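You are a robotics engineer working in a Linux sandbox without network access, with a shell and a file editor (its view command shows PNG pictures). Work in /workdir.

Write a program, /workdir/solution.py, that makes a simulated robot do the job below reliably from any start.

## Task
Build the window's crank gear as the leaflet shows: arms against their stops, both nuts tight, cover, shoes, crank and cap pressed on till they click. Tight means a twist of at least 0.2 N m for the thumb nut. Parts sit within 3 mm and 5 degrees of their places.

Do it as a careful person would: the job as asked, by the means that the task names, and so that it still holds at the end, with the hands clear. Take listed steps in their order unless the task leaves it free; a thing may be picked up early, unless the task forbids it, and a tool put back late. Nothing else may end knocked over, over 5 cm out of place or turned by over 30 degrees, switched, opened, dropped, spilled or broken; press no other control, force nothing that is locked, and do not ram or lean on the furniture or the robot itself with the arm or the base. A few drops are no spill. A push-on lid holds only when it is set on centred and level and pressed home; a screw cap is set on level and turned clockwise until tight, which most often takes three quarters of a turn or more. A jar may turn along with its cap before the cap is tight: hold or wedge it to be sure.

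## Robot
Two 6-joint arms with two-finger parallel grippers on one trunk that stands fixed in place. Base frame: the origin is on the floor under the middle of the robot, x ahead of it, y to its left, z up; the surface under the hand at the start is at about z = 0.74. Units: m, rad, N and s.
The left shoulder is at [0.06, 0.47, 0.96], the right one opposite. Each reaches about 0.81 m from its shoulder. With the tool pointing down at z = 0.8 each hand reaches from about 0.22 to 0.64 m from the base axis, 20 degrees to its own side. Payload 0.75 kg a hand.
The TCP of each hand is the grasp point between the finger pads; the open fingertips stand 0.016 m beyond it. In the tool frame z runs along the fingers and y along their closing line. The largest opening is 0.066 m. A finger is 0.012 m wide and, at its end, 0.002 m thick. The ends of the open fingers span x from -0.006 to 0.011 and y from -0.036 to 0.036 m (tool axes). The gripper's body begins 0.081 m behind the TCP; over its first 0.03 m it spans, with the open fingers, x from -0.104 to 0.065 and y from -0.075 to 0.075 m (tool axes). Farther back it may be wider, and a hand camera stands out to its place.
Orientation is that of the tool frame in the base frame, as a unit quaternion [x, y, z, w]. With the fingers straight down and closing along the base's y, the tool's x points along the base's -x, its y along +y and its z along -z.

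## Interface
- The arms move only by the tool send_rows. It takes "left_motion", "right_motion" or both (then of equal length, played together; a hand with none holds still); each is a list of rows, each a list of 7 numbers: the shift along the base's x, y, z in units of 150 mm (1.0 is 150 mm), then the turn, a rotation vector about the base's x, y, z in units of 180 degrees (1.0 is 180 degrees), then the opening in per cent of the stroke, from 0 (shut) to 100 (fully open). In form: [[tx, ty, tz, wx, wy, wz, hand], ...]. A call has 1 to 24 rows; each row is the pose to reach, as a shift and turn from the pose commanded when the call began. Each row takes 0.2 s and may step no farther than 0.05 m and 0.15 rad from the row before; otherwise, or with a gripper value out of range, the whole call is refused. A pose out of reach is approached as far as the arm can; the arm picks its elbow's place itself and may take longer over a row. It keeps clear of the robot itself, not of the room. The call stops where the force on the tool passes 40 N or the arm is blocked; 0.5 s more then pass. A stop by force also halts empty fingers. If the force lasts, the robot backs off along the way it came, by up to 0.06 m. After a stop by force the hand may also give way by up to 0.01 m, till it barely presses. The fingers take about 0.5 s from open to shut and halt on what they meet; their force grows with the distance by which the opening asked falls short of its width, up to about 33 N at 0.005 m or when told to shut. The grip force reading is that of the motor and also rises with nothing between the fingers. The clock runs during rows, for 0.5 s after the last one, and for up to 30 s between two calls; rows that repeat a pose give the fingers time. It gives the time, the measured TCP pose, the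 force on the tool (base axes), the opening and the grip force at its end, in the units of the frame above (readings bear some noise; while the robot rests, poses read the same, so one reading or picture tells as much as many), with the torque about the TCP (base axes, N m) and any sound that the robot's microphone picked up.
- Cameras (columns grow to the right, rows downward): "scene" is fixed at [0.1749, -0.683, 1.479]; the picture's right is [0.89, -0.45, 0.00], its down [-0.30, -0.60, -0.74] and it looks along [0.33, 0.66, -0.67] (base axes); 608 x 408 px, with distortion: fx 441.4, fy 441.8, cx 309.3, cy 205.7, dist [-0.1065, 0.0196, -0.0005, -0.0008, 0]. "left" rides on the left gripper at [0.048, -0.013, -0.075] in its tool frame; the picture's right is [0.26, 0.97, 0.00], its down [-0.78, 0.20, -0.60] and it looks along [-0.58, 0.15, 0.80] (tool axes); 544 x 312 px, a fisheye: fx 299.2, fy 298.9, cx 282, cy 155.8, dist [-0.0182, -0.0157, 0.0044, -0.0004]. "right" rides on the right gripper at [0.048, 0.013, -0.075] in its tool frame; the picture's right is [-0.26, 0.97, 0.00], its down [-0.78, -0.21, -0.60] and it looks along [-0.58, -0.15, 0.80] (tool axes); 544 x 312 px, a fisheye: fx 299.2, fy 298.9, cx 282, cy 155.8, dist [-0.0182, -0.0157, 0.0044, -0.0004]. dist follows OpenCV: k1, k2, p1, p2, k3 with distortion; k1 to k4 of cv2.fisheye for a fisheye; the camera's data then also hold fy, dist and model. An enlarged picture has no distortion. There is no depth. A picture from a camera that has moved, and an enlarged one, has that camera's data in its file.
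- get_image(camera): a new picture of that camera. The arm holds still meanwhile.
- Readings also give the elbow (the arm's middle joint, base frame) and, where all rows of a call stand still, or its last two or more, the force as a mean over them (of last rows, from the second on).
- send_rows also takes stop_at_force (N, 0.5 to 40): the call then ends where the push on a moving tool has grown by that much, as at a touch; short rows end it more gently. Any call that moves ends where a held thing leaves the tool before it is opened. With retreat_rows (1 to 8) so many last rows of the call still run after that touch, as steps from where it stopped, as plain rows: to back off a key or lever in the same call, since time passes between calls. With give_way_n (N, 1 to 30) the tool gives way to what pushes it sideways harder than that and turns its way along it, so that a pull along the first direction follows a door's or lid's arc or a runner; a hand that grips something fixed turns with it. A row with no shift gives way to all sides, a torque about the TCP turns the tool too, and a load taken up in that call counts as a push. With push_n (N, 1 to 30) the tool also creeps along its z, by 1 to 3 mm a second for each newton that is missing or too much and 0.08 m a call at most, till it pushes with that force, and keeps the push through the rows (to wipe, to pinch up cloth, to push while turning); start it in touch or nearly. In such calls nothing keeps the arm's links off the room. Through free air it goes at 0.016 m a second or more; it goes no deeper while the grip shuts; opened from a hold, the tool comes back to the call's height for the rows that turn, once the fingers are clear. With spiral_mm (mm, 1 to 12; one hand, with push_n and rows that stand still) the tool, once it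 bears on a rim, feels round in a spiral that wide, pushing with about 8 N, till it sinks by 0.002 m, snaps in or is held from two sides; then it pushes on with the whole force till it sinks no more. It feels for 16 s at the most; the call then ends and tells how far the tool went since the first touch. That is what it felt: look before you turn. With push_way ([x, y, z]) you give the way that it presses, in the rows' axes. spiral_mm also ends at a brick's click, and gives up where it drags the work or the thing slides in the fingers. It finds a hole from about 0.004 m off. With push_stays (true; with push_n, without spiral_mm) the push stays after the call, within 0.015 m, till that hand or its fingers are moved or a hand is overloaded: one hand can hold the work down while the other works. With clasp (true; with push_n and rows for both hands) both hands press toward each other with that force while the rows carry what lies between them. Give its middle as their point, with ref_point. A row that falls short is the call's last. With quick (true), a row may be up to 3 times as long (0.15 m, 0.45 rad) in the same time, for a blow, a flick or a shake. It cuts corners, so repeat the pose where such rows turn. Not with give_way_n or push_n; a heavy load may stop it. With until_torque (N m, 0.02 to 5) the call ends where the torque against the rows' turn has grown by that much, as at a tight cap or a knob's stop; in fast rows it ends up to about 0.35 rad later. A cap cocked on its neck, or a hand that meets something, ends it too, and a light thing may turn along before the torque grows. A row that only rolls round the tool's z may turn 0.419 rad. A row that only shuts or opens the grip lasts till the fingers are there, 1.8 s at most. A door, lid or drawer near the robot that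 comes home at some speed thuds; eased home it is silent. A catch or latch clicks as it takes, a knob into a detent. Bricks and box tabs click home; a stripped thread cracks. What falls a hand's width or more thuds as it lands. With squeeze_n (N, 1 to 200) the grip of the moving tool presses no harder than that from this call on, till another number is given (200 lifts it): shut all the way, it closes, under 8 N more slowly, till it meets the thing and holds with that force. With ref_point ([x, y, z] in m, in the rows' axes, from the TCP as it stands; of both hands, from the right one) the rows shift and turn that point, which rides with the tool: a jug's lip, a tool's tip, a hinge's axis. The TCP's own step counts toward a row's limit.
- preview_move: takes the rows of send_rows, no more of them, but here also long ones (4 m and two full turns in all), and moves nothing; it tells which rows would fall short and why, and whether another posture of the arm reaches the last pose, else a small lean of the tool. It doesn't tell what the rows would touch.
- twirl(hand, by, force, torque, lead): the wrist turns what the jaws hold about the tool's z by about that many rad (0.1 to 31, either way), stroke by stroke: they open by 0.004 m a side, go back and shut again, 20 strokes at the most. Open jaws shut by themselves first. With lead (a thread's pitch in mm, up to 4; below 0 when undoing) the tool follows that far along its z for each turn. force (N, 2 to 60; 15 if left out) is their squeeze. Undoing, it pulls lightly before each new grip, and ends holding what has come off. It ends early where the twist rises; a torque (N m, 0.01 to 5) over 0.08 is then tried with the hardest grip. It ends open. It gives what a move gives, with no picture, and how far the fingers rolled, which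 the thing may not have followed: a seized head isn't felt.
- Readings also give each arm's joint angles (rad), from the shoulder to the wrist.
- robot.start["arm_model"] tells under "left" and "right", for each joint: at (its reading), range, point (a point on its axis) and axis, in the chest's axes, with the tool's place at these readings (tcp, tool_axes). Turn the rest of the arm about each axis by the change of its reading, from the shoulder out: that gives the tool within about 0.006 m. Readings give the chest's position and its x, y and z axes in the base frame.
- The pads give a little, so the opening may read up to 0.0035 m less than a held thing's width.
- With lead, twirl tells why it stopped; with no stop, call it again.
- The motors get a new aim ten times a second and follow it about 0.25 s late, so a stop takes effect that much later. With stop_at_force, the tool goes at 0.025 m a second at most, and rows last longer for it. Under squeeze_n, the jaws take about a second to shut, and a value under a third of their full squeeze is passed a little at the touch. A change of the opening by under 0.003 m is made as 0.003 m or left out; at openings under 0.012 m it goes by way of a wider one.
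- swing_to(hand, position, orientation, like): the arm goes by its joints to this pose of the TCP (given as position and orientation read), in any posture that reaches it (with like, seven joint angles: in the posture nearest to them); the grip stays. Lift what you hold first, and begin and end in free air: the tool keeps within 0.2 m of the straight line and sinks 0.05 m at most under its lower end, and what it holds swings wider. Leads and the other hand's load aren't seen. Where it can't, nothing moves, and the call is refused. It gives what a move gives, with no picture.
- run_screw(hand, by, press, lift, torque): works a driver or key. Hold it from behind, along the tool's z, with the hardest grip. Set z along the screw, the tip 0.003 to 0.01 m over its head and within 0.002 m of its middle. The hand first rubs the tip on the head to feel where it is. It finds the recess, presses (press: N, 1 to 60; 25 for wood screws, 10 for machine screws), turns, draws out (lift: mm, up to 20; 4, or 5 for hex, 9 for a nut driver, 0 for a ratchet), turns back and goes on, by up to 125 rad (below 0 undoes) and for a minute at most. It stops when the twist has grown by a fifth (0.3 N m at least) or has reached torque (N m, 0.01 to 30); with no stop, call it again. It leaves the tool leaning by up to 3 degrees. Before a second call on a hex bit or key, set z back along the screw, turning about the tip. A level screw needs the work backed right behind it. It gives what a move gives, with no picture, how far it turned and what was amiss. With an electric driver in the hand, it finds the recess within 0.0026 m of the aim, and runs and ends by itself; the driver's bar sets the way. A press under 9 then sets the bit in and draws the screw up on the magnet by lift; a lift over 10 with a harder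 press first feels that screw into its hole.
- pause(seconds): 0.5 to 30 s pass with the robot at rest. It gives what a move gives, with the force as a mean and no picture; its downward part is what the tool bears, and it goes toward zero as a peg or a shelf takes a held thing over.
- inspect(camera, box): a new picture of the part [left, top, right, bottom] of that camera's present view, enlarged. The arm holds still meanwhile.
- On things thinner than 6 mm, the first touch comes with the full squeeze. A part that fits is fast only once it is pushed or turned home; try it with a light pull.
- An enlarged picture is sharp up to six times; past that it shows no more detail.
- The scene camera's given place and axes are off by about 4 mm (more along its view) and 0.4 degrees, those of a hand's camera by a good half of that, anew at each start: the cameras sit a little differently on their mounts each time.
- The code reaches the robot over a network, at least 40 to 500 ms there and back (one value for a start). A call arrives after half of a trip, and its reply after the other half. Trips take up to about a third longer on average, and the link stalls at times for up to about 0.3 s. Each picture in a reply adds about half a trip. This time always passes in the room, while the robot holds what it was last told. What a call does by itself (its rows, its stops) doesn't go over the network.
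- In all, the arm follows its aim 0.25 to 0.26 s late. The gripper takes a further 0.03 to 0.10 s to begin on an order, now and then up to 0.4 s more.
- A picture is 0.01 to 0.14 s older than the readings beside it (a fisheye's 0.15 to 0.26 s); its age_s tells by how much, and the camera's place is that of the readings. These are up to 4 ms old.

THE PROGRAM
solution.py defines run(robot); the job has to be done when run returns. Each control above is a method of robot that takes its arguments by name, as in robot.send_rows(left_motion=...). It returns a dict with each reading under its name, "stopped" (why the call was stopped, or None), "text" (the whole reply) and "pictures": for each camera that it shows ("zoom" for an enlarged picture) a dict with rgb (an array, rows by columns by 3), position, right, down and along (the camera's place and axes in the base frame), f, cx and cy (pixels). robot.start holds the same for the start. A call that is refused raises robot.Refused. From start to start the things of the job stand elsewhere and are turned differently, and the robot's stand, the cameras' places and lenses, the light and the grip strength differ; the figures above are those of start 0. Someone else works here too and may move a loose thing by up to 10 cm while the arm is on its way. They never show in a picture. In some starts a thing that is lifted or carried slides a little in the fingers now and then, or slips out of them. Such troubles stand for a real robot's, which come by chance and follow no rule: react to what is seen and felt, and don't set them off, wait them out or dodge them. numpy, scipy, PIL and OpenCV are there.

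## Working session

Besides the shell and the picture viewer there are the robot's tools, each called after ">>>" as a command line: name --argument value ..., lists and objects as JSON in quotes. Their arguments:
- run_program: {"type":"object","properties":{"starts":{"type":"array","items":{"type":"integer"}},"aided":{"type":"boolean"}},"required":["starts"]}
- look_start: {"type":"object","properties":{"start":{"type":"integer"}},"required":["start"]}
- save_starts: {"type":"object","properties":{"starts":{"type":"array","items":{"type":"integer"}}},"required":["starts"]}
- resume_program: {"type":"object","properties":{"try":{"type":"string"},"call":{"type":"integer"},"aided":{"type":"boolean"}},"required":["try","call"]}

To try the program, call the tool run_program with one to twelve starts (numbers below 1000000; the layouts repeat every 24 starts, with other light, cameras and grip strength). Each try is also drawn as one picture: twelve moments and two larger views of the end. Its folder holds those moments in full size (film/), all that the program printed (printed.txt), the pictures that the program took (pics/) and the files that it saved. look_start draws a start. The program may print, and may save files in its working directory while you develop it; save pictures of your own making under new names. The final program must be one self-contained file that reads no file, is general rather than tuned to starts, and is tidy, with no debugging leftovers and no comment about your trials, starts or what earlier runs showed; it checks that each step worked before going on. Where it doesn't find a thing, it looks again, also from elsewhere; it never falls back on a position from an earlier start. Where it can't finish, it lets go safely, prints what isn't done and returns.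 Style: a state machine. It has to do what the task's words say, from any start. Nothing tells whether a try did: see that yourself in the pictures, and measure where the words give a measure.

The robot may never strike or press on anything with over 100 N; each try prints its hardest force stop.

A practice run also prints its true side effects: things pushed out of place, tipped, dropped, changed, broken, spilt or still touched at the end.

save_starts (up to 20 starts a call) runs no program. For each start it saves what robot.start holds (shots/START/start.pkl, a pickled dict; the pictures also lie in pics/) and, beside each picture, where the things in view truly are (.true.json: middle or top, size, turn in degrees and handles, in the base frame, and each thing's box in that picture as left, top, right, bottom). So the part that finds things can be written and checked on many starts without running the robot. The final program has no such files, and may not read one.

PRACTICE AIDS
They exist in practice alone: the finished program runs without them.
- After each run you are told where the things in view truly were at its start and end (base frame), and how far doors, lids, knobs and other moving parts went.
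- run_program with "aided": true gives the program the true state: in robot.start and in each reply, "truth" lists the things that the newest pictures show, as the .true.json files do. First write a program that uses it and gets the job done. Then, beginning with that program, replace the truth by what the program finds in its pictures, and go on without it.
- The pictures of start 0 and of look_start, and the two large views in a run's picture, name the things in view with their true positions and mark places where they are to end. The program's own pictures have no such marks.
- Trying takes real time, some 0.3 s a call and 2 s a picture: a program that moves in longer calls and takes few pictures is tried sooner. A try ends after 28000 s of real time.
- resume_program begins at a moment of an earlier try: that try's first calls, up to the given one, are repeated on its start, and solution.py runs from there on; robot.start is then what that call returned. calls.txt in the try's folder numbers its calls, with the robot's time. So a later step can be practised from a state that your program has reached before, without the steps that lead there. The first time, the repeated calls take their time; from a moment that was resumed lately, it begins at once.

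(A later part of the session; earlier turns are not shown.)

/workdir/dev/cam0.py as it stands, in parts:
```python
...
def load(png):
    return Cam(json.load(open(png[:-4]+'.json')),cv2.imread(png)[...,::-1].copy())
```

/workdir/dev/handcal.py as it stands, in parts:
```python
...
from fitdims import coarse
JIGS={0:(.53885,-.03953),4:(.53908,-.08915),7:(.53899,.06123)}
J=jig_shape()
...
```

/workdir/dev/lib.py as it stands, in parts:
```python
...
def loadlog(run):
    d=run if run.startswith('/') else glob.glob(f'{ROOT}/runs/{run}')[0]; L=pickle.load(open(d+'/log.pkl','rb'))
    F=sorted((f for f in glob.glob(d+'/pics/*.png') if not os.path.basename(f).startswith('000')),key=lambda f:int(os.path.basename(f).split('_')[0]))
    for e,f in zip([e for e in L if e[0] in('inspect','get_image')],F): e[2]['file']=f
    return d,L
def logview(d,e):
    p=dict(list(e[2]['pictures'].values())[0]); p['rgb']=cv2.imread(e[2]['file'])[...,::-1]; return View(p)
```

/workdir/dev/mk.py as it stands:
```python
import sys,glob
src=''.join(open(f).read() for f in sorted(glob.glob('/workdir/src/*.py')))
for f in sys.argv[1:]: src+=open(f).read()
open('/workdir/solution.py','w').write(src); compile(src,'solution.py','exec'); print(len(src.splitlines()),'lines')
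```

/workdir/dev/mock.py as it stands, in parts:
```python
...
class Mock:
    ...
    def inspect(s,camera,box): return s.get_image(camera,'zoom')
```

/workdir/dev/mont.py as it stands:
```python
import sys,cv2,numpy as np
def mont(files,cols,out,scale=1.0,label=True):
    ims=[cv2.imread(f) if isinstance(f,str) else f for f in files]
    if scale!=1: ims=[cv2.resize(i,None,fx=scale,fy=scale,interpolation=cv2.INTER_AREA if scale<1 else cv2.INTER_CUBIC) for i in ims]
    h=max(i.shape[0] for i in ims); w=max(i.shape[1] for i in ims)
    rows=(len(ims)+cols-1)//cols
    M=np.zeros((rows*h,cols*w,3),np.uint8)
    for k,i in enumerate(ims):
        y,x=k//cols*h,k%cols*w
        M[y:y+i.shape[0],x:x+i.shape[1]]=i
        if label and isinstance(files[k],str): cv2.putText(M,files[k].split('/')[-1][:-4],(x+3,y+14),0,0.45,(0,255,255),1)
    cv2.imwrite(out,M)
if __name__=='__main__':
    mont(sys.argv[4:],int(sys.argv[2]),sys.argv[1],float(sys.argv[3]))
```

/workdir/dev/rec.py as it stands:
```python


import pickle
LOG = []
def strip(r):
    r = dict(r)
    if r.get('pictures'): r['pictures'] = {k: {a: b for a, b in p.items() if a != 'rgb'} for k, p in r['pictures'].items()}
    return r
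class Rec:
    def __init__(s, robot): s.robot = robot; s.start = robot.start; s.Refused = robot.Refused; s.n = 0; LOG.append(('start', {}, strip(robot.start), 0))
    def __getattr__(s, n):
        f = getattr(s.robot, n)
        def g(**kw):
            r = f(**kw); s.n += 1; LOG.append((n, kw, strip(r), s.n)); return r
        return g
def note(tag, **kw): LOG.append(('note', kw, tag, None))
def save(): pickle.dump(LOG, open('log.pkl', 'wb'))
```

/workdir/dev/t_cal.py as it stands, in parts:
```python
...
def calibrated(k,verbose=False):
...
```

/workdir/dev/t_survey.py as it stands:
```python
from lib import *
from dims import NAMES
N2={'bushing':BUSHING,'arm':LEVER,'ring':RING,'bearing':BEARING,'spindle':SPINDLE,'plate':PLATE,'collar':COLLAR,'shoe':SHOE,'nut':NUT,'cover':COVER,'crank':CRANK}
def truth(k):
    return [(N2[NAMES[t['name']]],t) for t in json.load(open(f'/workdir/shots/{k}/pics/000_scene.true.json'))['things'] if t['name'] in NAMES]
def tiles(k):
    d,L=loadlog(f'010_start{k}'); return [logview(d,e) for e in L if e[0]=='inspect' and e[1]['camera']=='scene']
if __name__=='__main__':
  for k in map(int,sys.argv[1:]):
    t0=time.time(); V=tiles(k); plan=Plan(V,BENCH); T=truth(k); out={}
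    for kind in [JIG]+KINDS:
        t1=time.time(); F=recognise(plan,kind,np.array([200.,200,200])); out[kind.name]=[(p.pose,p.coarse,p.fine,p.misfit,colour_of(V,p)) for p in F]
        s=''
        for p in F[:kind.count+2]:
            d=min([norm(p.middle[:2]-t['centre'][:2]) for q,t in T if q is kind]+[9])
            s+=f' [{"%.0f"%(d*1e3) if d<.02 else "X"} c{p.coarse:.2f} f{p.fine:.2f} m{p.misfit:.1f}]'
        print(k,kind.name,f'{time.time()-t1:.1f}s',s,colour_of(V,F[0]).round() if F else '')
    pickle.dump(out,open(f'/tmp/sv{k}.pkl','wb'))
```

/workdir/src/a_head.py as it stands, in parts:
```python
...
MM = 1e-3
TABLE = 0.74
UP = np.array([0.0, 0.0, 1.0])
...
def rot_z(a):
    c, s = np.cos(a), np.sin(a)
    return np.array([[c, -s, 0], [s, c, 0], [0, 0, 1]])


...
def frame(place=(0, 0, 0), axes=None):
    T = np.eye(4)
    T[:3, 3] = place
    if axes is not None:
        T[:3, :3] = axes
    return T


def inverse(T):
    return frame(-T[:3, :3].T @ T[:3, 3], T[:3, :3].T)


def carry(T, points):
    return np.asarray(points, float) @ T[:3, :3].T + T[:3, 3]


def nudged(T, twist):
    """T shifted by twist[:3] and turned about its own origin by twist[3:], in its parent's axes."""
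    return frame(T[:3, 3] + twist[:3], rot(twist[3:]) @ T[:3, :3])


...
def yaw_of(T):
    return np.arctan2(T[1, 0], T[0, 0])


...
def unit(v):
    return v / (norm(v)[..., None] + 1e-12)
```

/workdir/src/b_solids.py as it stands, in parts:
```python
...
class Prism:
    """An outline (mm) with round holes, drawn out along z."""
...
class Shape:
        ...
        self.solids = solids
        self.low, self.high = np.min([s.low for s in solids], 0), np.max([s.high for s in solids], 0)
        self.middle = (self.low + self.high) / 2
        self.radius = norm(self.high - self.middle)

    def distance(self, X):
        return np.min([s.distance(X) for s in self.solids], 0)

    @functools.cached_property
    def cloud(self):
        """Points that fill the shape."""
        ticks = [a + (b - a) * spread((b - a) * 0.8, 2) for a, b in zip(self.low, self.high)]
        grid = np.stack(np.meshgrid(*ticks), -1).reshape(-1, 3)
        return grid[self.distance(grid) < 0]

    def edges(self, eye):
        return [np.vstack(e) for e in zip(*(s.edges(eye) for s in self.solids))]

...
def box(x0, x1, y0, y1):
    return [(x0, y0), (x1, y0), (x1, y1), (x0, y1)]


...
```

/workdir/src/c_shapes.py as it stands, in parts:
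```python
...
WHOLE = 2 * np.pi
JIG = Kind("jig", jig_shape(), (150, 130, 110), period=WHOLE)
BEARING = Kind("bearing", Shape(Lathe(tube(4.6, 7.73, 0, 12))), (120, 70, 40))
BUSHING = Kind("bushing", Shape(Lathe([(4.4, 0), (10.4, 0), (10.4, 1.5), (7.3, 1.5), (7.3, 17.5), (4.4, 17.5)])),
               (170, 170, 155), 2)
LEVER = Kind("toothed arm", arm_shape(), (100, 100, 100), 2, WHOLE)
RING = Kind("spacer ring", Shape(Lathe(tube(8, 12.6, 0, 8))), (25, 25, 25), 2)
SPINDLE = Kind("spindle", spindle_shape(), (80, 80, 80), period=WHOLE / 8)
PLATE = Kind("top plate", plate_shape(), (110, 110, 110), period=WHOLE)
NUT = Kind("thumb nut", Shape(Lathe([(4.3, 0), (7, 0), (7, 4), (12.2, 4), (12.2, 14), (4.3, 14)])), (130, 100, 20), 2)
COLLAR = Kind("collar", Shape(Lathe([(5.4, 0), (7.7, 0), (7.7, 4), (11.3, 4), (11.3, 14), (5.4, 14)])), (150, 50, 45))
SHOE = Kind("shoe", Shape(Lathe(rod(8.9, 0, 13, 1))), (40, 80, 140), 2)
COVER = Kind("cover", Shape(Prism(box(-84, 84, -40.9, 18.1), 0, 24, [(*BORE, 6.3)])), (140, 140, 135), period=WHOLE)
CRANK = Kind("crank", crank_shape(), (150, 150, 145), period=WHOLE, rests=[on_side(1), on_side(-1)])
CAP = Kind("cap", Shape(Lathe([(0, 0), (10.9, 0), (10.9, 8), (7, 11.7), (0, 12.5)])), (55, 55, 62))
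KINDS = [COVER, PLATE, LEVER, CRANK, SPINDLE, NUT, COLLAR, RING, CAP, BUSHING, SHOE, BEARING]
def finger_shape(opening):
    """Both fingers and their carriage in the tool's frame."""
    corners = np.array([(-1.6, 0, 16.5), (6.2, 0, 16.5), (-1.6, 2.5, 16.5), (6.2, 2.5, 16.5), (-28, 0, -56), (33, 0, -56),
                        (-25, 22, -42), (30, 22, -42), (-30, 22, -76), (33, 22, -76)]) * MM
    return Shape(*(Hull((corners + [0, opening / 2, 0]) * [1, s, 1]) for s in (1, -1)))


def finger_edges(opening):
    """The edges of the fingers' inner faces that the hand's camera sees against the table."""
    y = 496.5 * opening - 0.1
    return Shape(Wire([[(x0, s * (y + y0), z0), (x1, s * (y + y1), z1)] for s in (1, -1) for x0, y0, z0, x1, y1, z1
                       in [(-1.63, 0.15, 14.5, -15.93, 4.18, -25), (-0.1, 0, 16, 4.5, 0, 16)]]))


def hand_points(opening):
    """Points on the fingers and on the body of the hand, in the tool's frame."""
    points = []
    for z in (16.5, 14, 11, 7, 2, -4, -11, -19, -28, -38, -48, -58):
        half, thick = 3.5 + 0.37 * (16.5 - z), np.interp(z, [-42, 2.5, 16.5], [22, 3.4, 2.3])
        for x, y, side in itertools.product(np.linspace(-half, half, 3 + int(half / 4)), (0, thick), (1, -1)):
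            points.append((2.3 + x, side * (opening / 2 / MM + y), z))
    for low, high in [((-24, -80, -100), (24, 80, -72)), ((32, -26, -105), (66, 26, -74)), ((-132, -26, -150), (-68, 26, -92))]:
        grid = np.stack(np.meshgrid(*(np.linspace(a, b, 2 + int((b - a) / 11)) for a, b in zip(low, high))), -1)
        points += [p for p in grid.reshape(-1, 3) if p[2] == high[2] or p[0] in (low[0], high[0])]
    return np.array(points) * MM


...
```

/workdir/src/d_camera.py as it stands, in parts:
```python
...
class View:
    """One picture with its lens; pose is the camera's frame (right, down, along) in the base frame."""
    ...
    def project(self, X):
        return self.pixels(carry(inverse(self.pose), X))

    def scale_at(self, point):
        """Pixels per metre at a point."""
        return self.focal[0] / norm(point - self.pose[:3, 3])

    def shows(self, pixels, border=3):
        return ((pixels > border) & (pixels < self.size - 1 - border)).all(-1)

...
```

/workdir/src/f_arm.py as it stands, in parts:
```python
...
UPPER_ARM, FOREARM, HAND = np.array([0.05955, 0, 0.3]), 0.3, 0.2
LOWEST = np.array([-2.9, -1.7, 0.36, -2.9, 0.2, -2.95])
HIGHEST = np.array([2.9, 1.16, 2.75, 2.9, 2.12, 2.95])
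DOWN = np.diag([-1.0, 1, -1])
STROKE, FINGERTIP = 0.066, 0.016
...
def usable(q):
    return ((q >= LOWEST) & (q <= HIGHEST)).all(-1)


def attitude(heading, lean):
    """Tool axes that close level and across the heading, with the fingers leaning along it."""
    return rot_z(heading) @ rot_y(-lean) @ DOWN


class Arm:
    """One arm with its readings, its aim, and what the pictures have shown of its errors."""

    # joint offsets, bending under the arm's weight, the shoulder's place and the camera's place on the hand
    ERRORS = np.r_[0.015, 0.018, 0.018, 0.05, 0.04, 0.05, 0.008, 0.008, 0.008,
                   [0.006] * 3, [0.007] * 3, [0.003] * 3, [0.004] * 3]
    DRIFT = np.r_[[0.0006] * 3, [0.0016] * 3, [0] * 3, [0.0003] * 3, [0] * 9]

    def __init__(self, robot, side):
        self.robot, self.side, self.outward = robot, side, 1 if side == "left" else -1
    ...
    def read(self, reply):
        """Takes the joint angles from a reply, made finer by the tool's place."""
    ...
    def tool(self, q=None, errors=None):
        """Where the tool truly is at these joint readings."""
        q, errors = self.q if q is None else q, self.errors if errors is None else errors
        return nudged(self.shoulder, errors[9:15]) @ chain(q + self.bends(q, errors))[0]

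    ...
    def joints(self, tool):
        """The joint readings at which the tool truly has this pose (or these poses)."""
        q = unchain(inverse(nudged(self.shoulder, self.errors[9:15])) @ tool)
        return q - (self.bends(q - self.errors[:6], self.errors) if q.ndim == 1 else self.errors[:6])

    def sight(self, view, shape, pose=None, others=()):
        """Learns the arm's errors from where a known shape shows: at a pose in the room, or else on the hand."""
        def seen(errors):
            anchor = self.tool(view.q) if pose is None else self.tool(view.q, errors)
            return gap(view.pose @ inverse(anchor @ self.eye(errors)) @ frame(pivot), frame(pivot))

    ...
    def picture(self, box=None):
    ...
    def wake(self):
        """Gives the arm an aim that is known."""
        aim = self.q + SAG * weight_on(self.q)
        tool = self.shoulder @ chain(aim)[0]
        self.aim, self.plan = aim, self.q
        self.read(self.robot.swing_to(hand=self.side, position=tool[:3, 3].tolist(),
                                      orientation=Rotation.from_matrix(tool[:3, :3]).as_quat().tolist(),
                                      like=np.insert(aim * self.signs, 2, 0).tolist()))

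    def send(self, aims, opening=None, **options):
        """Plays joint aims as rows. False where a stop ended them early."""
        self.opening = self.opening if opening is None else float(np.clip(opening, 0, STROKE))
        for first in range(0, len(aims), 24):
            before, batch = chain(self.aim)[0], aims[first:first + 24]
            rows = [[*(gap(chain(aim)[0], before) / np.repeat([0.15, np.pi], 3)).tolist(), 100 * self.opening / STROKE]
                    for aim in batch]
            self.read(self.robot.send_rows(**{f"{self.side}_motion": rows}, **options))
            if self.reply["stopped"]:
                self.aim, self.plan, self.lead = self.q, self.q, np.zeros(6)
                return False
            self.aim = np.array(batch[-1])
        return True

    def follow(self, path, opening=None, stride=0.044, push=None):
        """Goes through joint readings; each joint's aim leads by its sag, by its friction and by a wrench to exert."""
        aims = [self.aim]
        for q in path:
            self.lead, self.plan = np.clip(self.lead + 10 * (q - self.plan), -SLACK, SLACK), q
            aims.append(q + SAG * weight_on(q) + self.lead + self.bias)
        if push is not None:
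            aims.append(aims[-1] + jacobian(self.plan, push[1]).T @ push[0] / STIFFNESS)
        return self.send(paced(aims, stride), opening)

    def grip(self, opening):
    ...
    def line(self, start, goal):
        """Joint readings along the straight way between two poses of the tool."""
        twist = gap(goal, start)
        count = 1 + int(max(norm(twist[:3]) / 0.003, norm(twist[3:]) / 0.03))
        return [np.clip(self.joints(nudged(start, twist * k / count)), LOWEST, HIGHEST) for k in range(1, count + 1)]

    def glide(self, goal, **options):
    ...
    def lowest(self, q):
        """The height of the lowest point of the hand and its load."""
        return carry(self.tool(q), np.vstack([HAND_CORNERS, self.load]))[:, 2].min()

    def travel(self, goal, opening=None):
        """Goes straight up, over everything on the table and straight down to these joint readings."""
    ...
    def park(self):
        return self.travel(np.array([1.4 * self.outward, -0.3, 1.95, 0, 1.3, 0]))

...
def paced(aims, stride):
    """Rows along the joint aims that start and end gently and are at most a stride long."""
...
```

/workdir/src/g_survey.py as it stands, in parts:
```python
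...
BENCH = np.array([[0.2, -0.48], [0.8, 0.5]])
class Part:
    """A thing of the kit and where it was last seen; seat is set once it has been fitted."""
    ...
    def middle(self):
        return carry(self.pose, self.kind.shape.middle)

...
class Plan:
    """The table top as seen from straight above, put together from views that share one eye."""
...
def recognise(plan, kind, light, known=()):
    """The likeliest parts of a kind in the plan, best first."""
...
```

View /tmp/a.png

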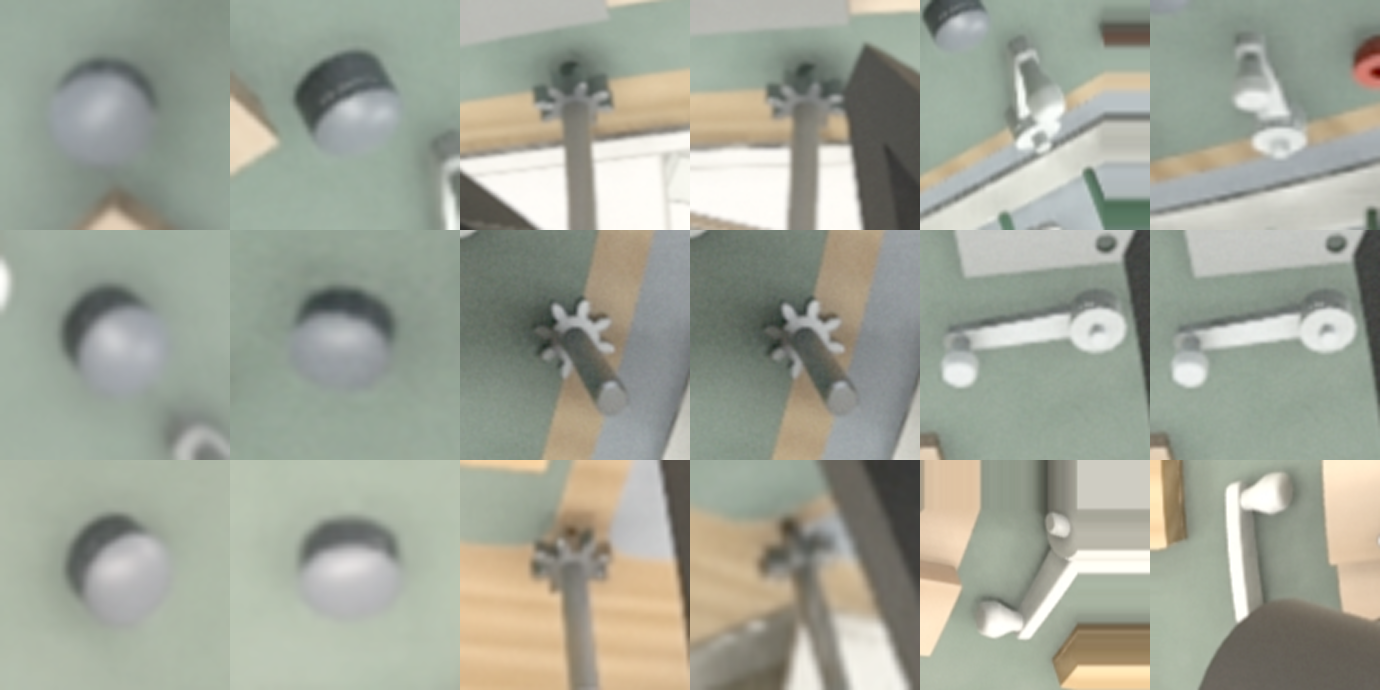

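```bash
cd /workdir && cat > src/h_plan.py <<'E'


# ---------------------------------------------------------------- choosing grasps

TOE = np.array([3, 0, 15]) * MM         # where the line through the pads' contacts leaves the fingertips
LEANS = np.radians([-25, -10, 0, 10, 17, 24, 30, 35, 40, 45, 50])
NEVER = 1e3


class Grasp:
    """The tool's pose on a part, the part's width between the fingers, and a price for using it."""

    def __init__(self, kind, pose, width, play, price):
        self.kind, self.pose, self.width, self.price = kind, pose, width, price
        self.opening, self.release = min(STROKE, width + 2 * play), min(STROKE, width + 2 * min(play, 0.004))
        self.points = np.vstack([hand_points(width), hand_points(self.opening)[:FINGER_POINTS]])

    @functools.cached_property
    def fits(self):
        return self.kind.shape.distance(carry(self.pose, hand_points(self.opening))).min() > -0.2 * MM


def grasps_at(kind, x, y, floor, width, ways=None, play=6, price=0.0):
    """Grasps (mm) that close level through an upright line, along each way, the fingertips just above a floor."""
    found = []
    for heading in [0] if ways is None else [np.radians(way + side) for way in ways for side in (90, -90)]:
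        for lean in LEANS:
            axes = attitude(heading, lean)
            below = (TOE @ axes.T)[2] - (hand_points(0)[:FINGER_POINTS] @ axes.T)[:, 2].min()
            pose = frame(np.array([x, y, floor]) * MM + below * UP - axes @ TOE, axes)
            found.append(Grasp(kind, pose, width * MM, play * MM, price + ((lean - 0.15) / 0.6) ** 2 + (lean < 0)))
    return found


def knob_grasps():
    """Grasps along the crank on its knob, by which it can be tipped upright."""
    found = []
    for heading, lean in itertools.product((np.pi / 2, -np.pi / 2), np.radians(np.arange(-60, 61, 7.5))):
        axes = attitude(heading, lean)
        pose = frame(np.array([60, 0, 23]) * MM - axes @ (TOE - 4 * MM * UP), axes)
        found.append(Grasp(CRANK, pose, 15.6 * MM, 6 * MM, 3))
    return found


@functools.cache
def grasps_of(kind):
    found = {
        BEARING: lambda: grasps_at(kind, 0, 0, 5, 15.4),
        BUSHING: lambda: grasps_at(kind, 0, 0, 5, 14.6),
        LEVER: lambda: grasps_at(kind, 36, 0, 4.2, 7.6, [90], 4) + grasps_at(kind, 55, 0, 4.2, 7.6, [90], 4, 1)
        + grasps_at(kind, 75, 0, 4.2, 7.6, [90], 4, 2),
        RING: lambda: grasps_at(kind, 0, 0, 0.8, 25.2),
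        SPINDLE: lambda: grasps_at(kind, 0, 0, 36, 9.9, np.arange(0, 22, 7.5)),
        PLATE: lambda: grasps_at(kind, 21, -18.7, 6, 6.4, [90]) + grasps_at(kind, 21, -18.7, 6, 37, [0], 4, 1),
        NUT: lambda: grasps_at(kind, 0, 0, 4, 24.4),
        COLLAR: lambda: grasps_at(kind, 0, 0, 5, 22.6),
        SHOE: lambda: grasps_at(kind, 0, 0, 3, 17.8),
        COVER: lambda: sum((grasps_at(kind, x, -11.4, 9, 59, [90], price=abs(x) / 20) for x in (-20, 0, 20)), []),
        CRANK: lambda: grasps_at(kind, 0, 0, 2.5, 24, [60, 75, 90, 105, 120]) + knob_grasps(),
        CAP: lambda: grasps_at(kind, 0, 0, 1.5, 21.8),
    }[kind]()
    return [grasp for grasp in found if grasp.fits]


def turns_of(kind):
    """The turns after which a part looks the same."""
    return np.array([frame(axes=rot_z(a)) for a in np.arange(0, WHOLE - 1e-3, kind.period or WHOLE / 48)])


class Terrain:
    """How high things stand on the table, grown sideways by several margins."""

    MARGINS = ((1.5, NEVER), (3, 4), (6, 1), (10, 0.3))
    STAND = Shape(Prism(box(-278, -233, 7, 53), 0, 30))

    def __init__(self, jig, parts):
        self.jig = jig.pose
        points = np.vstack([carry(p.pose, p.kind.shape.cloud) for p in (jig, *parts)] + [carry(jig.pose, self.STAND.cloud)])
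        points = points[np.argsort(points[:, 2])]
        heights = np.zeros(((BENCH[1] - BENCH[0]) / MM).astype(int) + 1, np.float32)
        heights[self.cells(points)] = points[:, 2] + 0.5 * MM
        self.heights = [cv2.dilate(heights, cv2.getStructuringElement(cv2.MORPH_ELLIPSE, (int(2 * margin) | 1,) * 2))
                        for margin, _ in self.MARGINS]

    @staticmethod
    def cells(points):
        spots = ((np.clip(points[..., :2], *BENCH) - BENCH[0]) / MM).astype(int)
        return spots[..., 0], spots[..., 1]

    def crowding(self, points):
        """A price for how near the points come to things, to the stations on either side and to the leaflet behind."""
        cells, price = self.cells(points), np.where(points[..., 2].min(-1) < TABLE - 0.5 * MM, NEVER, 0.0)
        for heights, (_, toll) in zip(self.heights, self.MARGINS):
            price = np.maximum(price, toll * (points[..., 2] < heights[cells]).any(-1))
        x, y, z = np.moveaxis(carry(inverse(self.jig), points), -1, 0)
        walls = np.maximum(np.minimum(3 * (np.abs(x) - 0.31), np.where(y > -0.125, 0.12, 0.065)) * (y < 0.115), 2.5 * (y - 0.115))
        return price + np.maximum(walls - z, 0).max(-1) / 0.015


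def strain(q):
    """A price for postures in which the arm moves unevenly or nears a joint's end."""
    price = (np.maximum(1.05 - q[..., 2], 0) / 0.27) ** 2 + (q[..., 3] / 1.3) ** 2 + (q[..., 5] / 2.3) ** 4
    return np.where(usable(q) & (np.abs(q[..., 0]) < 1.45), price, NEVER)


def holds(arms, kind, pose, terrain, headroom=0.04, grasps=None):
    """For each arm and grasp, the price of holding a part at this pose, and the best turn of the part for it."""
    grasps = grasps or grasps_of(kind)
    posed = pose @ turns_of(kind)
    tools = posed[:, None] @ np.array([g.pose for g in grasps])
    above = tools + headroom * np.outer([0, 0, 1, 0], [0, 0, 0, 1])
    prices = np.array([np.maximum(strain(arm.joints(tools)), 0.5 * strain(arm.joints(above))) for arm in arms])
    prices[:, tools[..., 2, 2] > -0.5] = NEVER
    for g, grasp in enumerate(grasps):
        open_to = np.flatnonzero(prices[:, :, g].min(0) < NEVER / 2)
        if len(open_to):
            T = tools[open_to, g]
            prices[:, open_to, g] += terrain.crowding(grasp.points @ np.swapaxes(T[:, :3, :3], 1, 2) + T[:, None, :3, 3])
    return prices.min(1), posed[prices.argmin(1)]
E
python - <<'E'
p='/workdir/src/c_shapes.py'; s=open(p).read()
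s=s.replace("def hand_points(opening):","@functools.cache\ndef hand_points(opening):")
s+="FINGER_POINTS = int((hand_points(0)[:, 2] > -0.06).sum())\n"
s=s.replace('(7, 11.7), (0, 12.5)])), (55, 55, 62))','(7, 11.7), (0, 12.5)])), (95, 95, 102))')
open(p,'w').write(s)
E
cat > src/i_cell.py <<'E'


# ---------------------------------------------------------------- the work cell

class Setback(Exception):
    """A step did not go as planned."""


class Cell:
    """The two arms, the jig and the parts as last seen."""

    def __init__(self, robot):
        self.robot, self.jig, self.parts = robot, None, []
        self.arms = [Arm(robot, side) for side in ("left", "right")]
        self.busy, self.trained = None, set()
        self.light = np.full(3, 200.0)

    def wake(self):
        for arm in self.arms:
            arm.wake()
            arm.park()

    def rest(self):
        if self.busy:
            self.busy.park()
        self.busy = None

    def engage(self, arm):
        """Makes room for this arm, and lets it learn its errors at its first turn."""
        if self.busy is not arm:
            self.rest()
            self.busy = arm
        if arm not in self.trained:
            self.train(arm)

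    def bodies(self, *without):
        return [part.body for part in self.parts if part not in without]

    def terrain(self, *without):
        return Terrain(self.jig, [part for part in self.parts if part not in without])

    def overview(self):
        """Enlarged pictures of the whole bench from the scene camera."""
        whole = View(self.robot.start["pictures"]["scene"])
        x, y = (np.linspace(a + 0.02, b - 0.02, 40) for a, b in BENCH.T)
        pixels = whole.project(np.stack([*np.meshgrid(x, y), np.full((40, 40), TABLE)], -1).reshape(-1, 3))
        pixels = pixels[whole.shows(pixels)]
        size = whole.size / np.clip(1 / (0.55 * MM * whole.scale_at(np.r_[BENCH.mean(0), TABLE])), 2, 6)
        views = []
        for tile in np.unique(((pixels - pixels.min(0)) / (0.9 * size)).astype(int), axis=0):
            low = np.clip(pixels.min(0) + (0.9 * tile - 0.05) * size, 0, whole.size - size)
            reply = self.robot.inspect(camera="scene", box=[int(c) for c in (*low, *(low + size))])
            views.append(View(reply["pictures"]["zoom"]))
        return Plan(views, BENCH)

    def viewpoint(self, arm, place, distance, lean=0.2, swing=0.0, roll=0.0):
        """Joint readings at which the hand's camera has a place well in view from this far."""
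        heading = np.arctan2(*(place - arm.shoulder[:3, 3])[1::-1]) + swing
        for more in np.arange(0, 0.8, 0.05):
            axes = attitude(heading, lean + more) @ rot_z(roll)
            eye = frame(axes=axes) @ arm.eye()
            q = arm.joints(frame(place - distance * unit(eye[:3, 2] + 0.15 * eye[:3, 1]) - eye[:3, 3], axes))
            if usable(q) and q[2] > 0.7:
                return q
        return None

    def train(self, arm):
        """Shows the arm its own fingers, and the jig from several sides."""
        found = 0
        for aside, distance, lean, swing, roll, opening in [(0.02, 0.29, 0.1, 0, 0, 0.066), (0.04, 0.25, 0.3, 0.35, 0, 0.045),
                                                            (0, 0.26, 0.3, -0.4, 0.6, 0.03), (0.03, 0.25, 0.1, 0.1, -0.9, 0.066)]:
            q = self.viewpoint(arm, self.jig.pose[:3, 3] + [0, aside * arm.outward, 0.03], distance, lean, swing, roll)
            if q is not None and arm.travel(q, opening):
                view = arm.picture()
                view.blockers = []
                arm.sight(view, finger_edges(arm.width))
                view.blockers = [(finger_shape(arm.width), inverse(arm.eye()))]
                found += arm.sight(view, *self.jig.body, self.bodies()) is not None
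        if found < 2:
            raise Setback(f"the {arm.side} hand's camera does not find the jig")
        self.trained.add(arm)
E
cat > /tmp/run.py <<'E'

def run(robot):
    robot=Rec(robot)
    try:
        c=Cell(robot); c.wake(); plan=c.overview()
        J=recognise(plan,JIG,c.light)[0]; c.jig=Part(JIG,frame([*J.pose[:2,3],TABLE],rot_z(yaw_of(J.pose))))
        off=c.jig.pose[:3,3]-[.53899,.06123,TABLE]; note('jig',pose=c.jig.pose)
        todo=[]
        for kind in KINDS:
            if kind is CAP: todo.append(Part(CAP,frame(np.array([.439,.231,TABLE])+off))); continue
            F=recognise(plan,kind,c.light)[:kind.count]; todo.append(min(F,key=lambda p:p.middle[0]))
        for a in c.arms:
            c.engage(a)
            for p in todo:
                if (p.middle[1]>0)!=(a.outward>0): continue
                for lean,swing,dist in((.0,.6,.15),(.45,-.3,.14),(.85,.3,.17)):
                    if p.kind is SPINDLE: dist+=.03
                    q=c.viewpoint(a,p.middle,dist,lean,swing)
                    if q is None: continue
                    T=c.terrain()
                    while T.crowding(carry(a.tool(q),hand_points(.066)))>2 or a.lowest(q)<TABLE+.025: q=q-[0,.01,0,0,0,0]
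                    a.travel(q,.066); v=View(robot.start['pictures'][a.side]); v.pose=a.tool()@a.eye()
                    u=v.project(p.middle); r=min(150,max(45,1.15*(p.kind.shape.radius+.004)*v.scale_at(p.middle)))
                    u=np.clip(u,r,v.size-r); z=a.picture([int(x) for x in(*(u-r),*(u+r))]) if p.kind.shape.radius<.06 else a.picture()
                    note('close',kind=p.kind.name,pose=p.pose,cam=z.pose,eye=a.eye(),w=a.width)
        c.rest()
    finally: save()
E
python dev/mk.py dev/rec.py /tmp/run.py && cd dev && cat > /tmp/o.py <<'E'
import sys; sys.path.insert(0,'/workdir/dev')
from t_cal import *
print(FINGER_POINTS)
for k in KINDS: t=time.time(); print(k.name,len(grasps_of(k)),round(time.time()-t,2))
W,S,out=calibrated(7); c=Cell(out['left'][0].robot); c.jig=Part(JIG,W); c.arms=[out[h][0] for h in out]
for k in KINDS: c.parts+=[Part(k,F[0]) for F in S[k.name][:k.count]]
for p in c.parts:
    t=time.time(); T=c.terrain(p); t1=time.time(); pr,_=holds(c.arms,p.kind,p.pose,T); print(p.kind.name,p.middle,pr.min(1),round(t1-t,2),round(time.time()-t1,2))
a=c.arms[0]
for aside, distance, lean, swing, roll, opening in [(0.02, 0.29, 0.1, 0, 0, 0.066), (0.04, 0.25, 0.3, 0.35, 0, 0.045),(0, 0.26, 0.3, -0.4, 0.6, 0.03), (0.03, 0.25, 0.1, 0.1, -0.9, 0.066)]:
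    for a in c.arms: q=c.viewpoint(a,W[:3,3]+[0,aside*a.outward,.03],distance,lean,swing,roll); print(q,a.lowest(q)-TABLE)
E
python /tmp/o.py
```

```text
1188 lines
288
cover 66 0.01
top plate 44 0.01
toothed arm 66 0.03
crank 140 0.03
spindle 66 0.02
thumb nut 11 0.0
collar 11 0.0
spacer ring 11 0.0
cap 11 0.0
bushing 11 0.0
shoe 11 0.0
bearing 11 0.0
cover [0.3  0.06 0.75] [0.   0.01] 0.23 0.01
top plate [0.32 0.27 0.75] [   0.01 1000.  ] 0.05 0.01
toothed arm [ 0.31 -0.17  0.75] [0.06 0.03] 0.04 0.01
toothed arm [ 0.46 -0.14  0.75] [1000.      0.15] 0.04 0.01
crank [0.53 0.25 0.75] [1000. 1000.] 0.04 0.0
spindle [0.63 0.36 0.78] [   0.12 1000.  ] 0.04 0.02
thumb nut [0.43 0.07 0.75] [0. 0.] 0.04 0.03
thumb nut [0.42 0.   0.75] [0. 0.] 0.04 0.03
collar [0.44 0.12 0.75] [0.   0.05] 0.04 0.03
spacer ring [ 0.63 -0.08  0.74] [1000.      0.14] 0.04 0.01
spacer ring [0.63 0.04 0.74] [1000. 1000.] 0.04 0.0
cap [0.39 0.25 0.75] [   1. 1000.] 0.04 0.03
bushing [0.39 0.25 0.75] [ 500. 1000.] 0.04 0.04
bushing [0.62 0.13 0.75] [   0.06 1000.  ] 0.04 0.01
shoe [ 0.57 -0.12  0.75] [1000.    0.] 0.04 0.01
shoe [ 0.68 -0.2   0.75] [1000.      6.41] 0.04 0.01
bearing [0.36 0.12 0.75] [0.   0.16] 0.04 0.04
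[-0.79  0.38  1.64  0.04  1.02 -0.12] 0.13056341109023228
[ 0.91  0.67  1.17 -0.05  1.22  0.04] 0.12701366608743814
[-0.91  0.49  1.71  0.28  0.72 -0.78] 0.07608348185602654
[ 0.73  0.63  1.46  0.13  0.8  -0.57] 0.073296471979444
[-0.44  0.55  1.57 -0.23  0.81  1.42] 0.07548782521369957
[ 1.17  1.03  0.77 -0.43  1.    1.43] 0.057483280334765796
[-0.91  0.85  0.88  0.06  1.33 -1.24] 0.11030437914009328
[ 0.67  0.96  0.7  -0.02  1.39 -1.19] 0.10113264657264265
```

>>> run_program --starts '[7]'

```text
start 7: the program ran to its end; ended at 294 s after 120 calls; force stops 0; side effects: none; picture: runs/013_start7/film.png
truly, at the start (base frame, m): pivot bushing middle [0.389, 0.245, 0.749], turned -11.0 degrees; toothed window arm middle [0.313, -0.169, 0.746], turned -77.0 degrees; spacer ring middle [0.632, 0.033, 0.744], turned -107.0 degrees; pivot bushing middle [0.626, 0.12, 0.749], turned 52.0 degrees; toothed window arm middle [0.466, -0.142, 0.746], turned -51.0 degrees; spacer ring middle [0.637, -0.082, 0.744], turned -9.0 degrees; bronze foot bearing middle [0.36, 0.113, 0.746], turned 23.0 degrees; pinion spindle middle [0.634, 0.355, 0.776], turned 72.0 degrees; gear top plate middle [0.321, 0.264, 0.748], turned -87.0 degrees; spindle collar middle [0.441, 0.12, 0.747], turned 74.0 degrees; track shoe middle [0.577, -0.124, 0.746], turned 131.0 degrees; thumb nut middle [0.43, 0.066, 0.747], turned -87.0 degrees; track shoe middle [0.691, -0.208, 0.746], turned -49.0 degrees; thumb nut middle [0.419, 0.0, 0.747], turned 64.0 degrees; gear cover middle [0.301, 0.058, 0.752], turned -87.0 degrees; spare window crank middle [0.53, 0.247, 0.75], turned 2.0 degrees
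truly, at the end (base frame, m): pivot bushing middle [0.389, 0.245, 0.749], turned -11.0 degrees; toothed window arm middle [0.313, -0.169, 0.746], turned -77.0 degrees; spacer ring middle [0.632, 0.033, 0.744], turned -107.0 degrees; pivot bushing middle [0.626, 0.12, 0.749], turned 52.0 degrees; toothed window arm middle [0.466, -0.142, 0.746], turned -51.0 degrees; spacer ring middle [0.637, -0.082, 0.744], turned -9.0 degrees; bronze foot bearing middle [0.36, 0.113, 0.746], turned 23.0 degrees; pinion spindle middle [0.634, 0.355, 0.776], turned 72.0 degrees; gear top plate middle [0.321, 0.264, 0.748], turned -87.0 degrees; spindle collar middle [0.441, 0.12, 0.747], turned 74.0 degrees; track shoe middle [0.577, -0.124, 0.746], turned 131.0 degrees; thumb nut middle [0.43, 0.066, 0.747], turned -87.0 degrees; track shoe middle [0.691, -0.208, 0.746], turned -49.0 degrees; thumb nut middle [0.419, 0.0, 0.747], turned 64.0 degrees; gear cover middle [0.3, 0.058, 0.752], turned -87.0 degrees; spare window crank middle [0.53, 0.247, 0.75], turned 2.0 degrees
```

```bash
cd /workdir/dev && cat > close.py <<'E'
from lib import *
KN={k.name:k for k in KINDS+[JIG]}
def closeups(run):
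    d,L=loadlog(run); out={}
    for e0,e in zip(L,L[1:]):
        if e[0]=='note' and e[2]=='close':
            v=logview(d,e0); n=e[1]; v.pose=n['cam']; v.blockers=[(finger_shape(n['w']),inverse(n['eye']))]
            out.setdefault(n['kind'],(n['pose'],[]))[1].append(v)
    return out
if __name__=='__main__':
    C=closeups('013_start7'); ims=[]
    for name in sys.argv[1:]:
        pose,V=C[name]
        for v in (V+V)[:3]: ims.append(cv2.resize(cv2.rotate((255*(v.rgb[...,::-1]/255.)**.7).astype(np.uint8),cv2.ROTATE_180),(250,250),interpolation=cv2.INTER_AREA))
    mont(ims,6,'/tmp/a.png')
E
python close.py crank spindle "thumb nut" collar "spacer ring" cap bushing shoe bearing "toothed arm"
```

```text
(no output)
```

View /tmp/a.png

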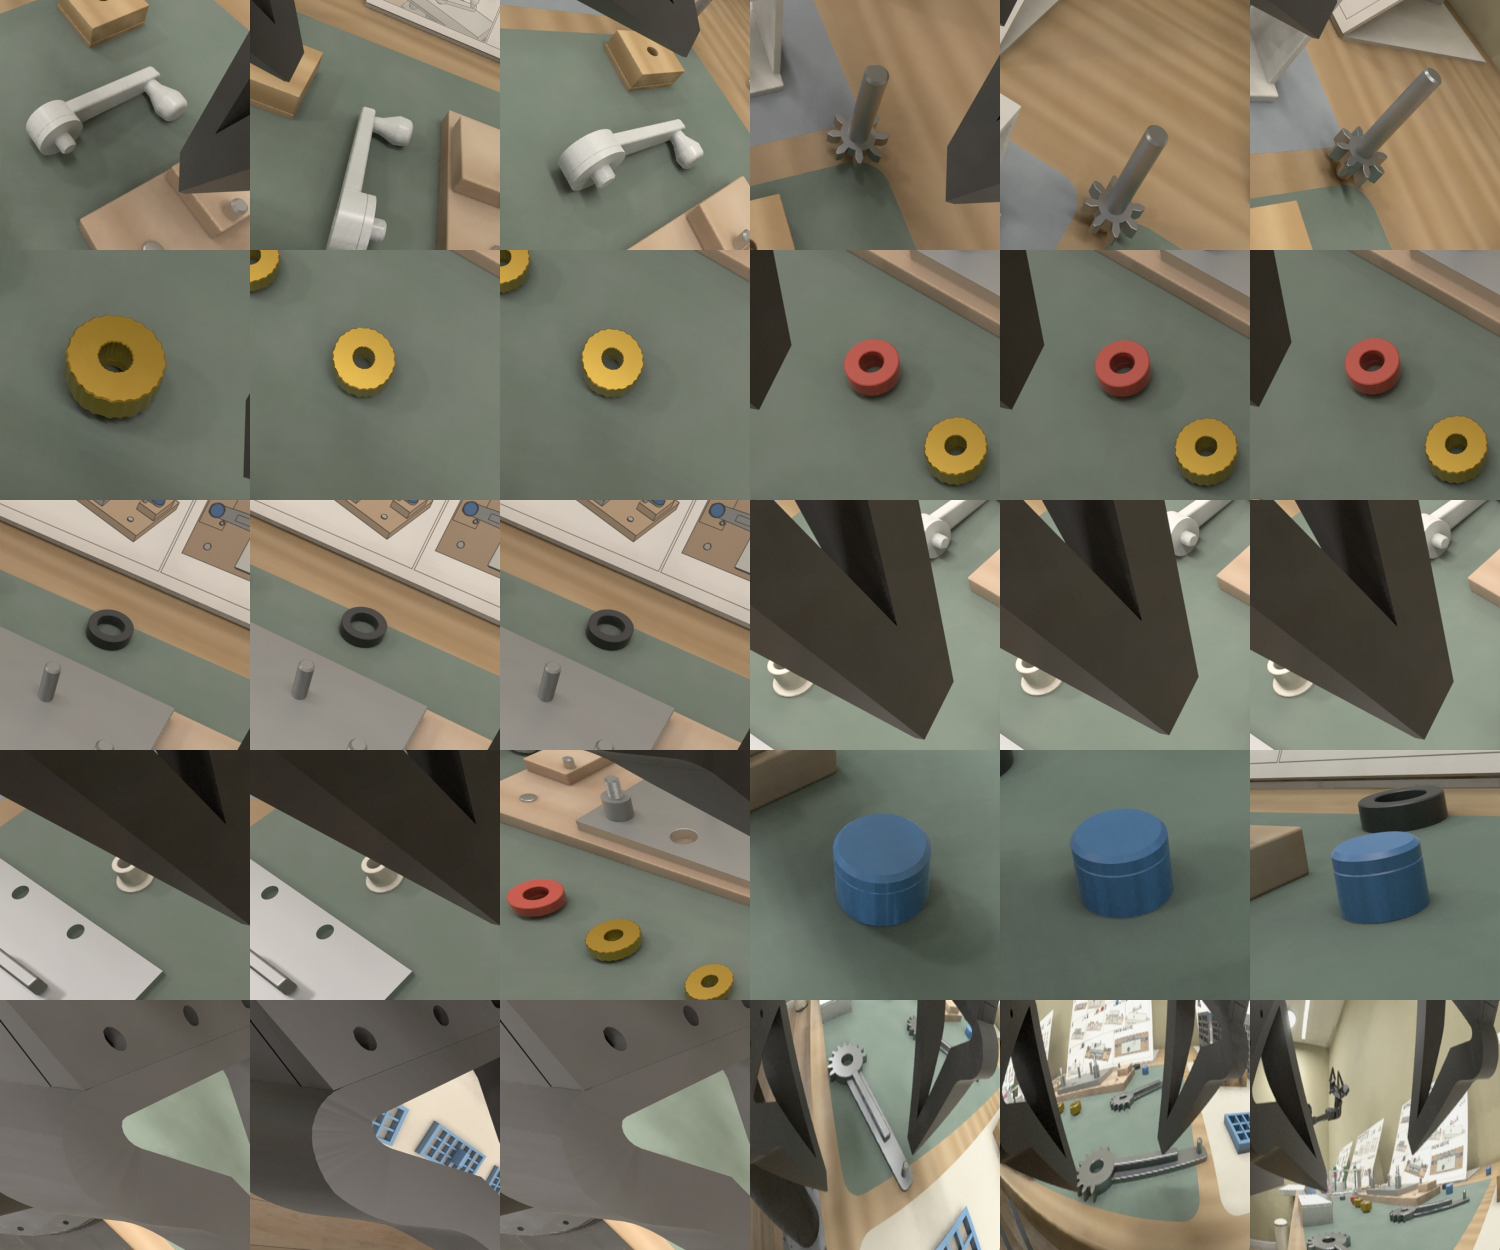

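```bash
cd /workdir/dev && cat > /tmp/o.py <<'E'
import sys; sys.path.insert(0,'/workdir/dev')
from lib import *
d,L=loadlog('013_start7')
for e in L:
    if e[0]=='send_rows' and 'left_motion' in e[1] and 30<e[3]<75:
        r=e[2]; t=r['text']; print(e[3],len(e[1]['left_motion']),r['stopped'],np.array(r['left_joint angles']),r['left_position'],r['clock'],'|',t[:t.index('clock')][:260].replace('\n',' '))
    if e[0]=='note' and e[2]=='close': print('   ',e[1]['kind'])
E
python /tmp/o.py | head -60
```

```text
    cover
    cover
    top plate
31 24 None [ 0.34  0.1   0.    2.75  2.49  0.89 -2.79] [0.339, 0.2718, 0.8792] 83.9 | 
32 24 None [0.34 0.12 0.   2.76 2.5  0.9  0.3 ] [0.3384, 0.2731, 0.8748] 89.6 | 
33 24 None [0.33 0.59 0.   2.74 2.61 1.25 2.88] [0.3209, 0.2779, 0.7898] 95.2 | 
34 1 None [0.33 0.59 0.   2.74 2.61 1.25 2.88] [0.3211, 0.278, 0.7896] 96.3 | 
    top plate
36 24 None [0.35 0.1  0.   2.76 2.49 0.9  0.26] [0.3359, 0.2693, 0.8801] 103.2 | 
37 24 None [ 0.35  0.09  0.    2.76  2.48  0.89 -2.84] [0.3366, 0.2702, 0.8815] 108.9 | 
38 24 None [ 1.06 -0.37  0.    2.76 -0.85  0.79  1.36] [0.2409, 0.3635, 0.8759] 114.5 | 
39 24 None [ 1.32  0.16  0.    2.76 -2.2   0.86  2.94] [0.2509, 0.2208, 0.8469] 117.4 | 
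40 24 None [ 1.32  0.16  0.    2.76 -2.2   0.86  2.62] [0.25, 0.2209, 0.845] 118.9 | 
41 12 None [ 1.32  0.16  0.    2.76 -2.2   0.86  2.62] [0.2507, 0.2207, 0.8458] 119.9 | 
    top plate
43 24 None [ 1.34 -0.16  0.    2.72 -1.84  0.71  3.05] [0.2493, 0.218, 0.9094] 123.4 | 
44 24 None [ 1.34 -0.17  0.    2.71 -1.82  0.7   3.06] [0.249, 0.2169, 0.9102] 124.5 | 
45 20 None [ 0.56  0.61  0.    1.39 -0.03  1.16  1.4 ] [0.4784, 0.2179, 0.8482] 129.4 | 
    crank
47 16 None [0.4  0.35 0.   1.94 0.32 0.39 0.05] [0.4891, 0.2637, 0.8483] 134.1 | 
    crank
49 24 None [ 0.74  0.31  0.    2.14 -1.92  0.5   3.06] [0.47, 0.2135, 0.8796] 140.0 | 
    crank
51 20 None [ 0.33  0.75  0.    0.87 -0.03  1.55  1.41] [0.5738, 0.2992, 0.923] 145.5 | 
    spindle
53 14 None [0.16 0.3  0.   1.72 0.18 0.63 0.2 ] [0.5612, 0.3688, 0.9251] 149.8 | 
    spindle
55 21 None [ 0.51  0.37  0.    2.   -1.65  0.48  2.76] [0.5417, 0.3034, 0.8796] 155.5 | 
    spindle
57 19 None [ 1.01  0.92  0.    0.78 -0.04  1.5   1.36] [0.3643, 0.0002, 0.8563] 160.8 | 
    thumb nut
59 16 None [ 1.01  1.    0.    0.25 -0.03  1.9   1.35] [0.367, -0.0068, 0.9653] 162.9 | 
    thumb nut
61 22 None [ 1.01  1.01  0.    0.22 -0.04  1.92  1.35] [0.3666, -0.0065, 0.9702] 164.6 | 
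    thumb nut
63 19 None [ 1.01  1.01  0.    0.22 -0.03  1.93  1.35] [0.3653, -0.0059, 0.9708] 166.3 | 
    collar
65 17 None [ 1.01  1.01  0.    0.21 -0.03  1.93  1.35] [0.3652, -0.0062, 0.972] 167.9 | 
    collar
67 24 None [ 1.01  1.01  0.    0.21 -0.03  1.93  1.35] [0.3648, -0.0057, 0.9723] 169.7 | 
    collar
69 23 None [ 1.01  1.    0.    0.21 -0.03  1.94  1.35] [0.364, -0.0049, 0.9759] 171.4 | 
    spacer ring
71 18 None [ 1.01  0.99  0.    0.21 -0.04  1.94  1.35] [0.3642, -0.0037, 0.9818] 173.1 | 
    spacer ring
73 16 None [ 1.01  0.99  0.    0.21 -0.04  1.95  1.35] [0.3636, -0.0028, 0.9833] 174.8 | 
    cap
    cap
    bushing
    bushing
    bushing
    bearing
    bearing
    toothed arm
    toothed arm
    toothed arm
    shoe
    shoe
    shoe
```

```bash
cd /workdir && python - <<'E'
p='/workdir/src/f_arm.py'; s=open(p).read()
s=s.replace('''LOWEST = np.array([-2.9, -1.7, 0.36, -2.9, 0.2, -2.95])
HIGHEST = np.array([2.9, 1.16, 2.75, 2.9, 2.12, 2.95])''','''LOWEST = np.array([-1.5, -1.2, 0.38, -1.9, 0.3, -2.9])
HIGHEST = np.array([1.5, 1.2, 2.55, 1.9, 2.12, 2.9])''')
s=s.replace('''        return self.send(paced(aims, stride), opening)
''','''        done = self.send(paced(aims, stride), opening)
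        if np.abs(self.q - self.plan).max() > 0.15:
            self.wake()
            raise Setback(f"the {self.side} arm did not follow its way")
        return done
''')
s=s.replace('''        return [np.clip(self.joints(nudged(start, twist * k / count)), LOWEST, HIGHEST) for k in range(1, count + 1)]
''','''        path = (self.joints(nudged(start, twist * k / count)) for k in range(1, count + 1))
        return list(itertools.takewhile(usable, path))
''')
s=s.replace('''"""Joint readings along the straight way between two poses of the tool."""''','''"""Joint readings along the straight way between two poses of the tool, as far as it can be gone."""''')
s=s.replace('''class Arm:
''','''class Setback(Exception):
    """A step did not go as planned."""


class Arm:
''')
s=s.replace("self.aim, self.plan = aim, self.q\n","self.aim, self.plan, self.lead, self.bias = aim, self.q, np.zeros(6), np.zeros(6)\n")
open(p,'w').write(s)
p='/workdir/src/i_cell.py'; s=open(p).read()
s=s.replace('''class Setback(Exception):
    """A step did not go as planned."""


''','')
open(p,'w').write(s)
p='/tmp/run.py'; s=open(p).read()
s=s.replace("((.0,.6,.15),(.45,-.3,.14),(.85,.3,.17))","((.0,.6,.15),(.35,-.3,.14),(.65,.3,.15))").replace("if q is None: continue","if q is None or q[2]>2.3: continue")
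s=s.replace(".53899,.06123",".53908,-.08915").replace(".439,.231",".421,.046")
open(p,'w').write(s)
E
python dev/mk.py dev/rec.py /tmp/run.py; grep -n "joint\|range" -m3 runs/013_start7/calls.txt | head -3; python - <<'E'
import pickle
s=pickle.load(open('/workdir/shots/0/start.pkl','rb')); print(s['arm_model']['left']['range'],s['arm_model']['right']['range'])
E
```

```text
1193 lines
[[-3.05433, 3.05433], [-1.81514, 1.22173], [0.0, 0.0], [0.03491, 3.10669], [-3.05433, 3.05433], [-1.8326, 2.19911], [-3.05433, 3.05433]] [[-3.05433, 3.05433], [-1.81514, 1.22173], [0.0, 0.0], [0.03491, 3.10669], [-3.05433, 3.05433], [-1.8326, 2.19911], [-3.05433, 3.05433]]
```

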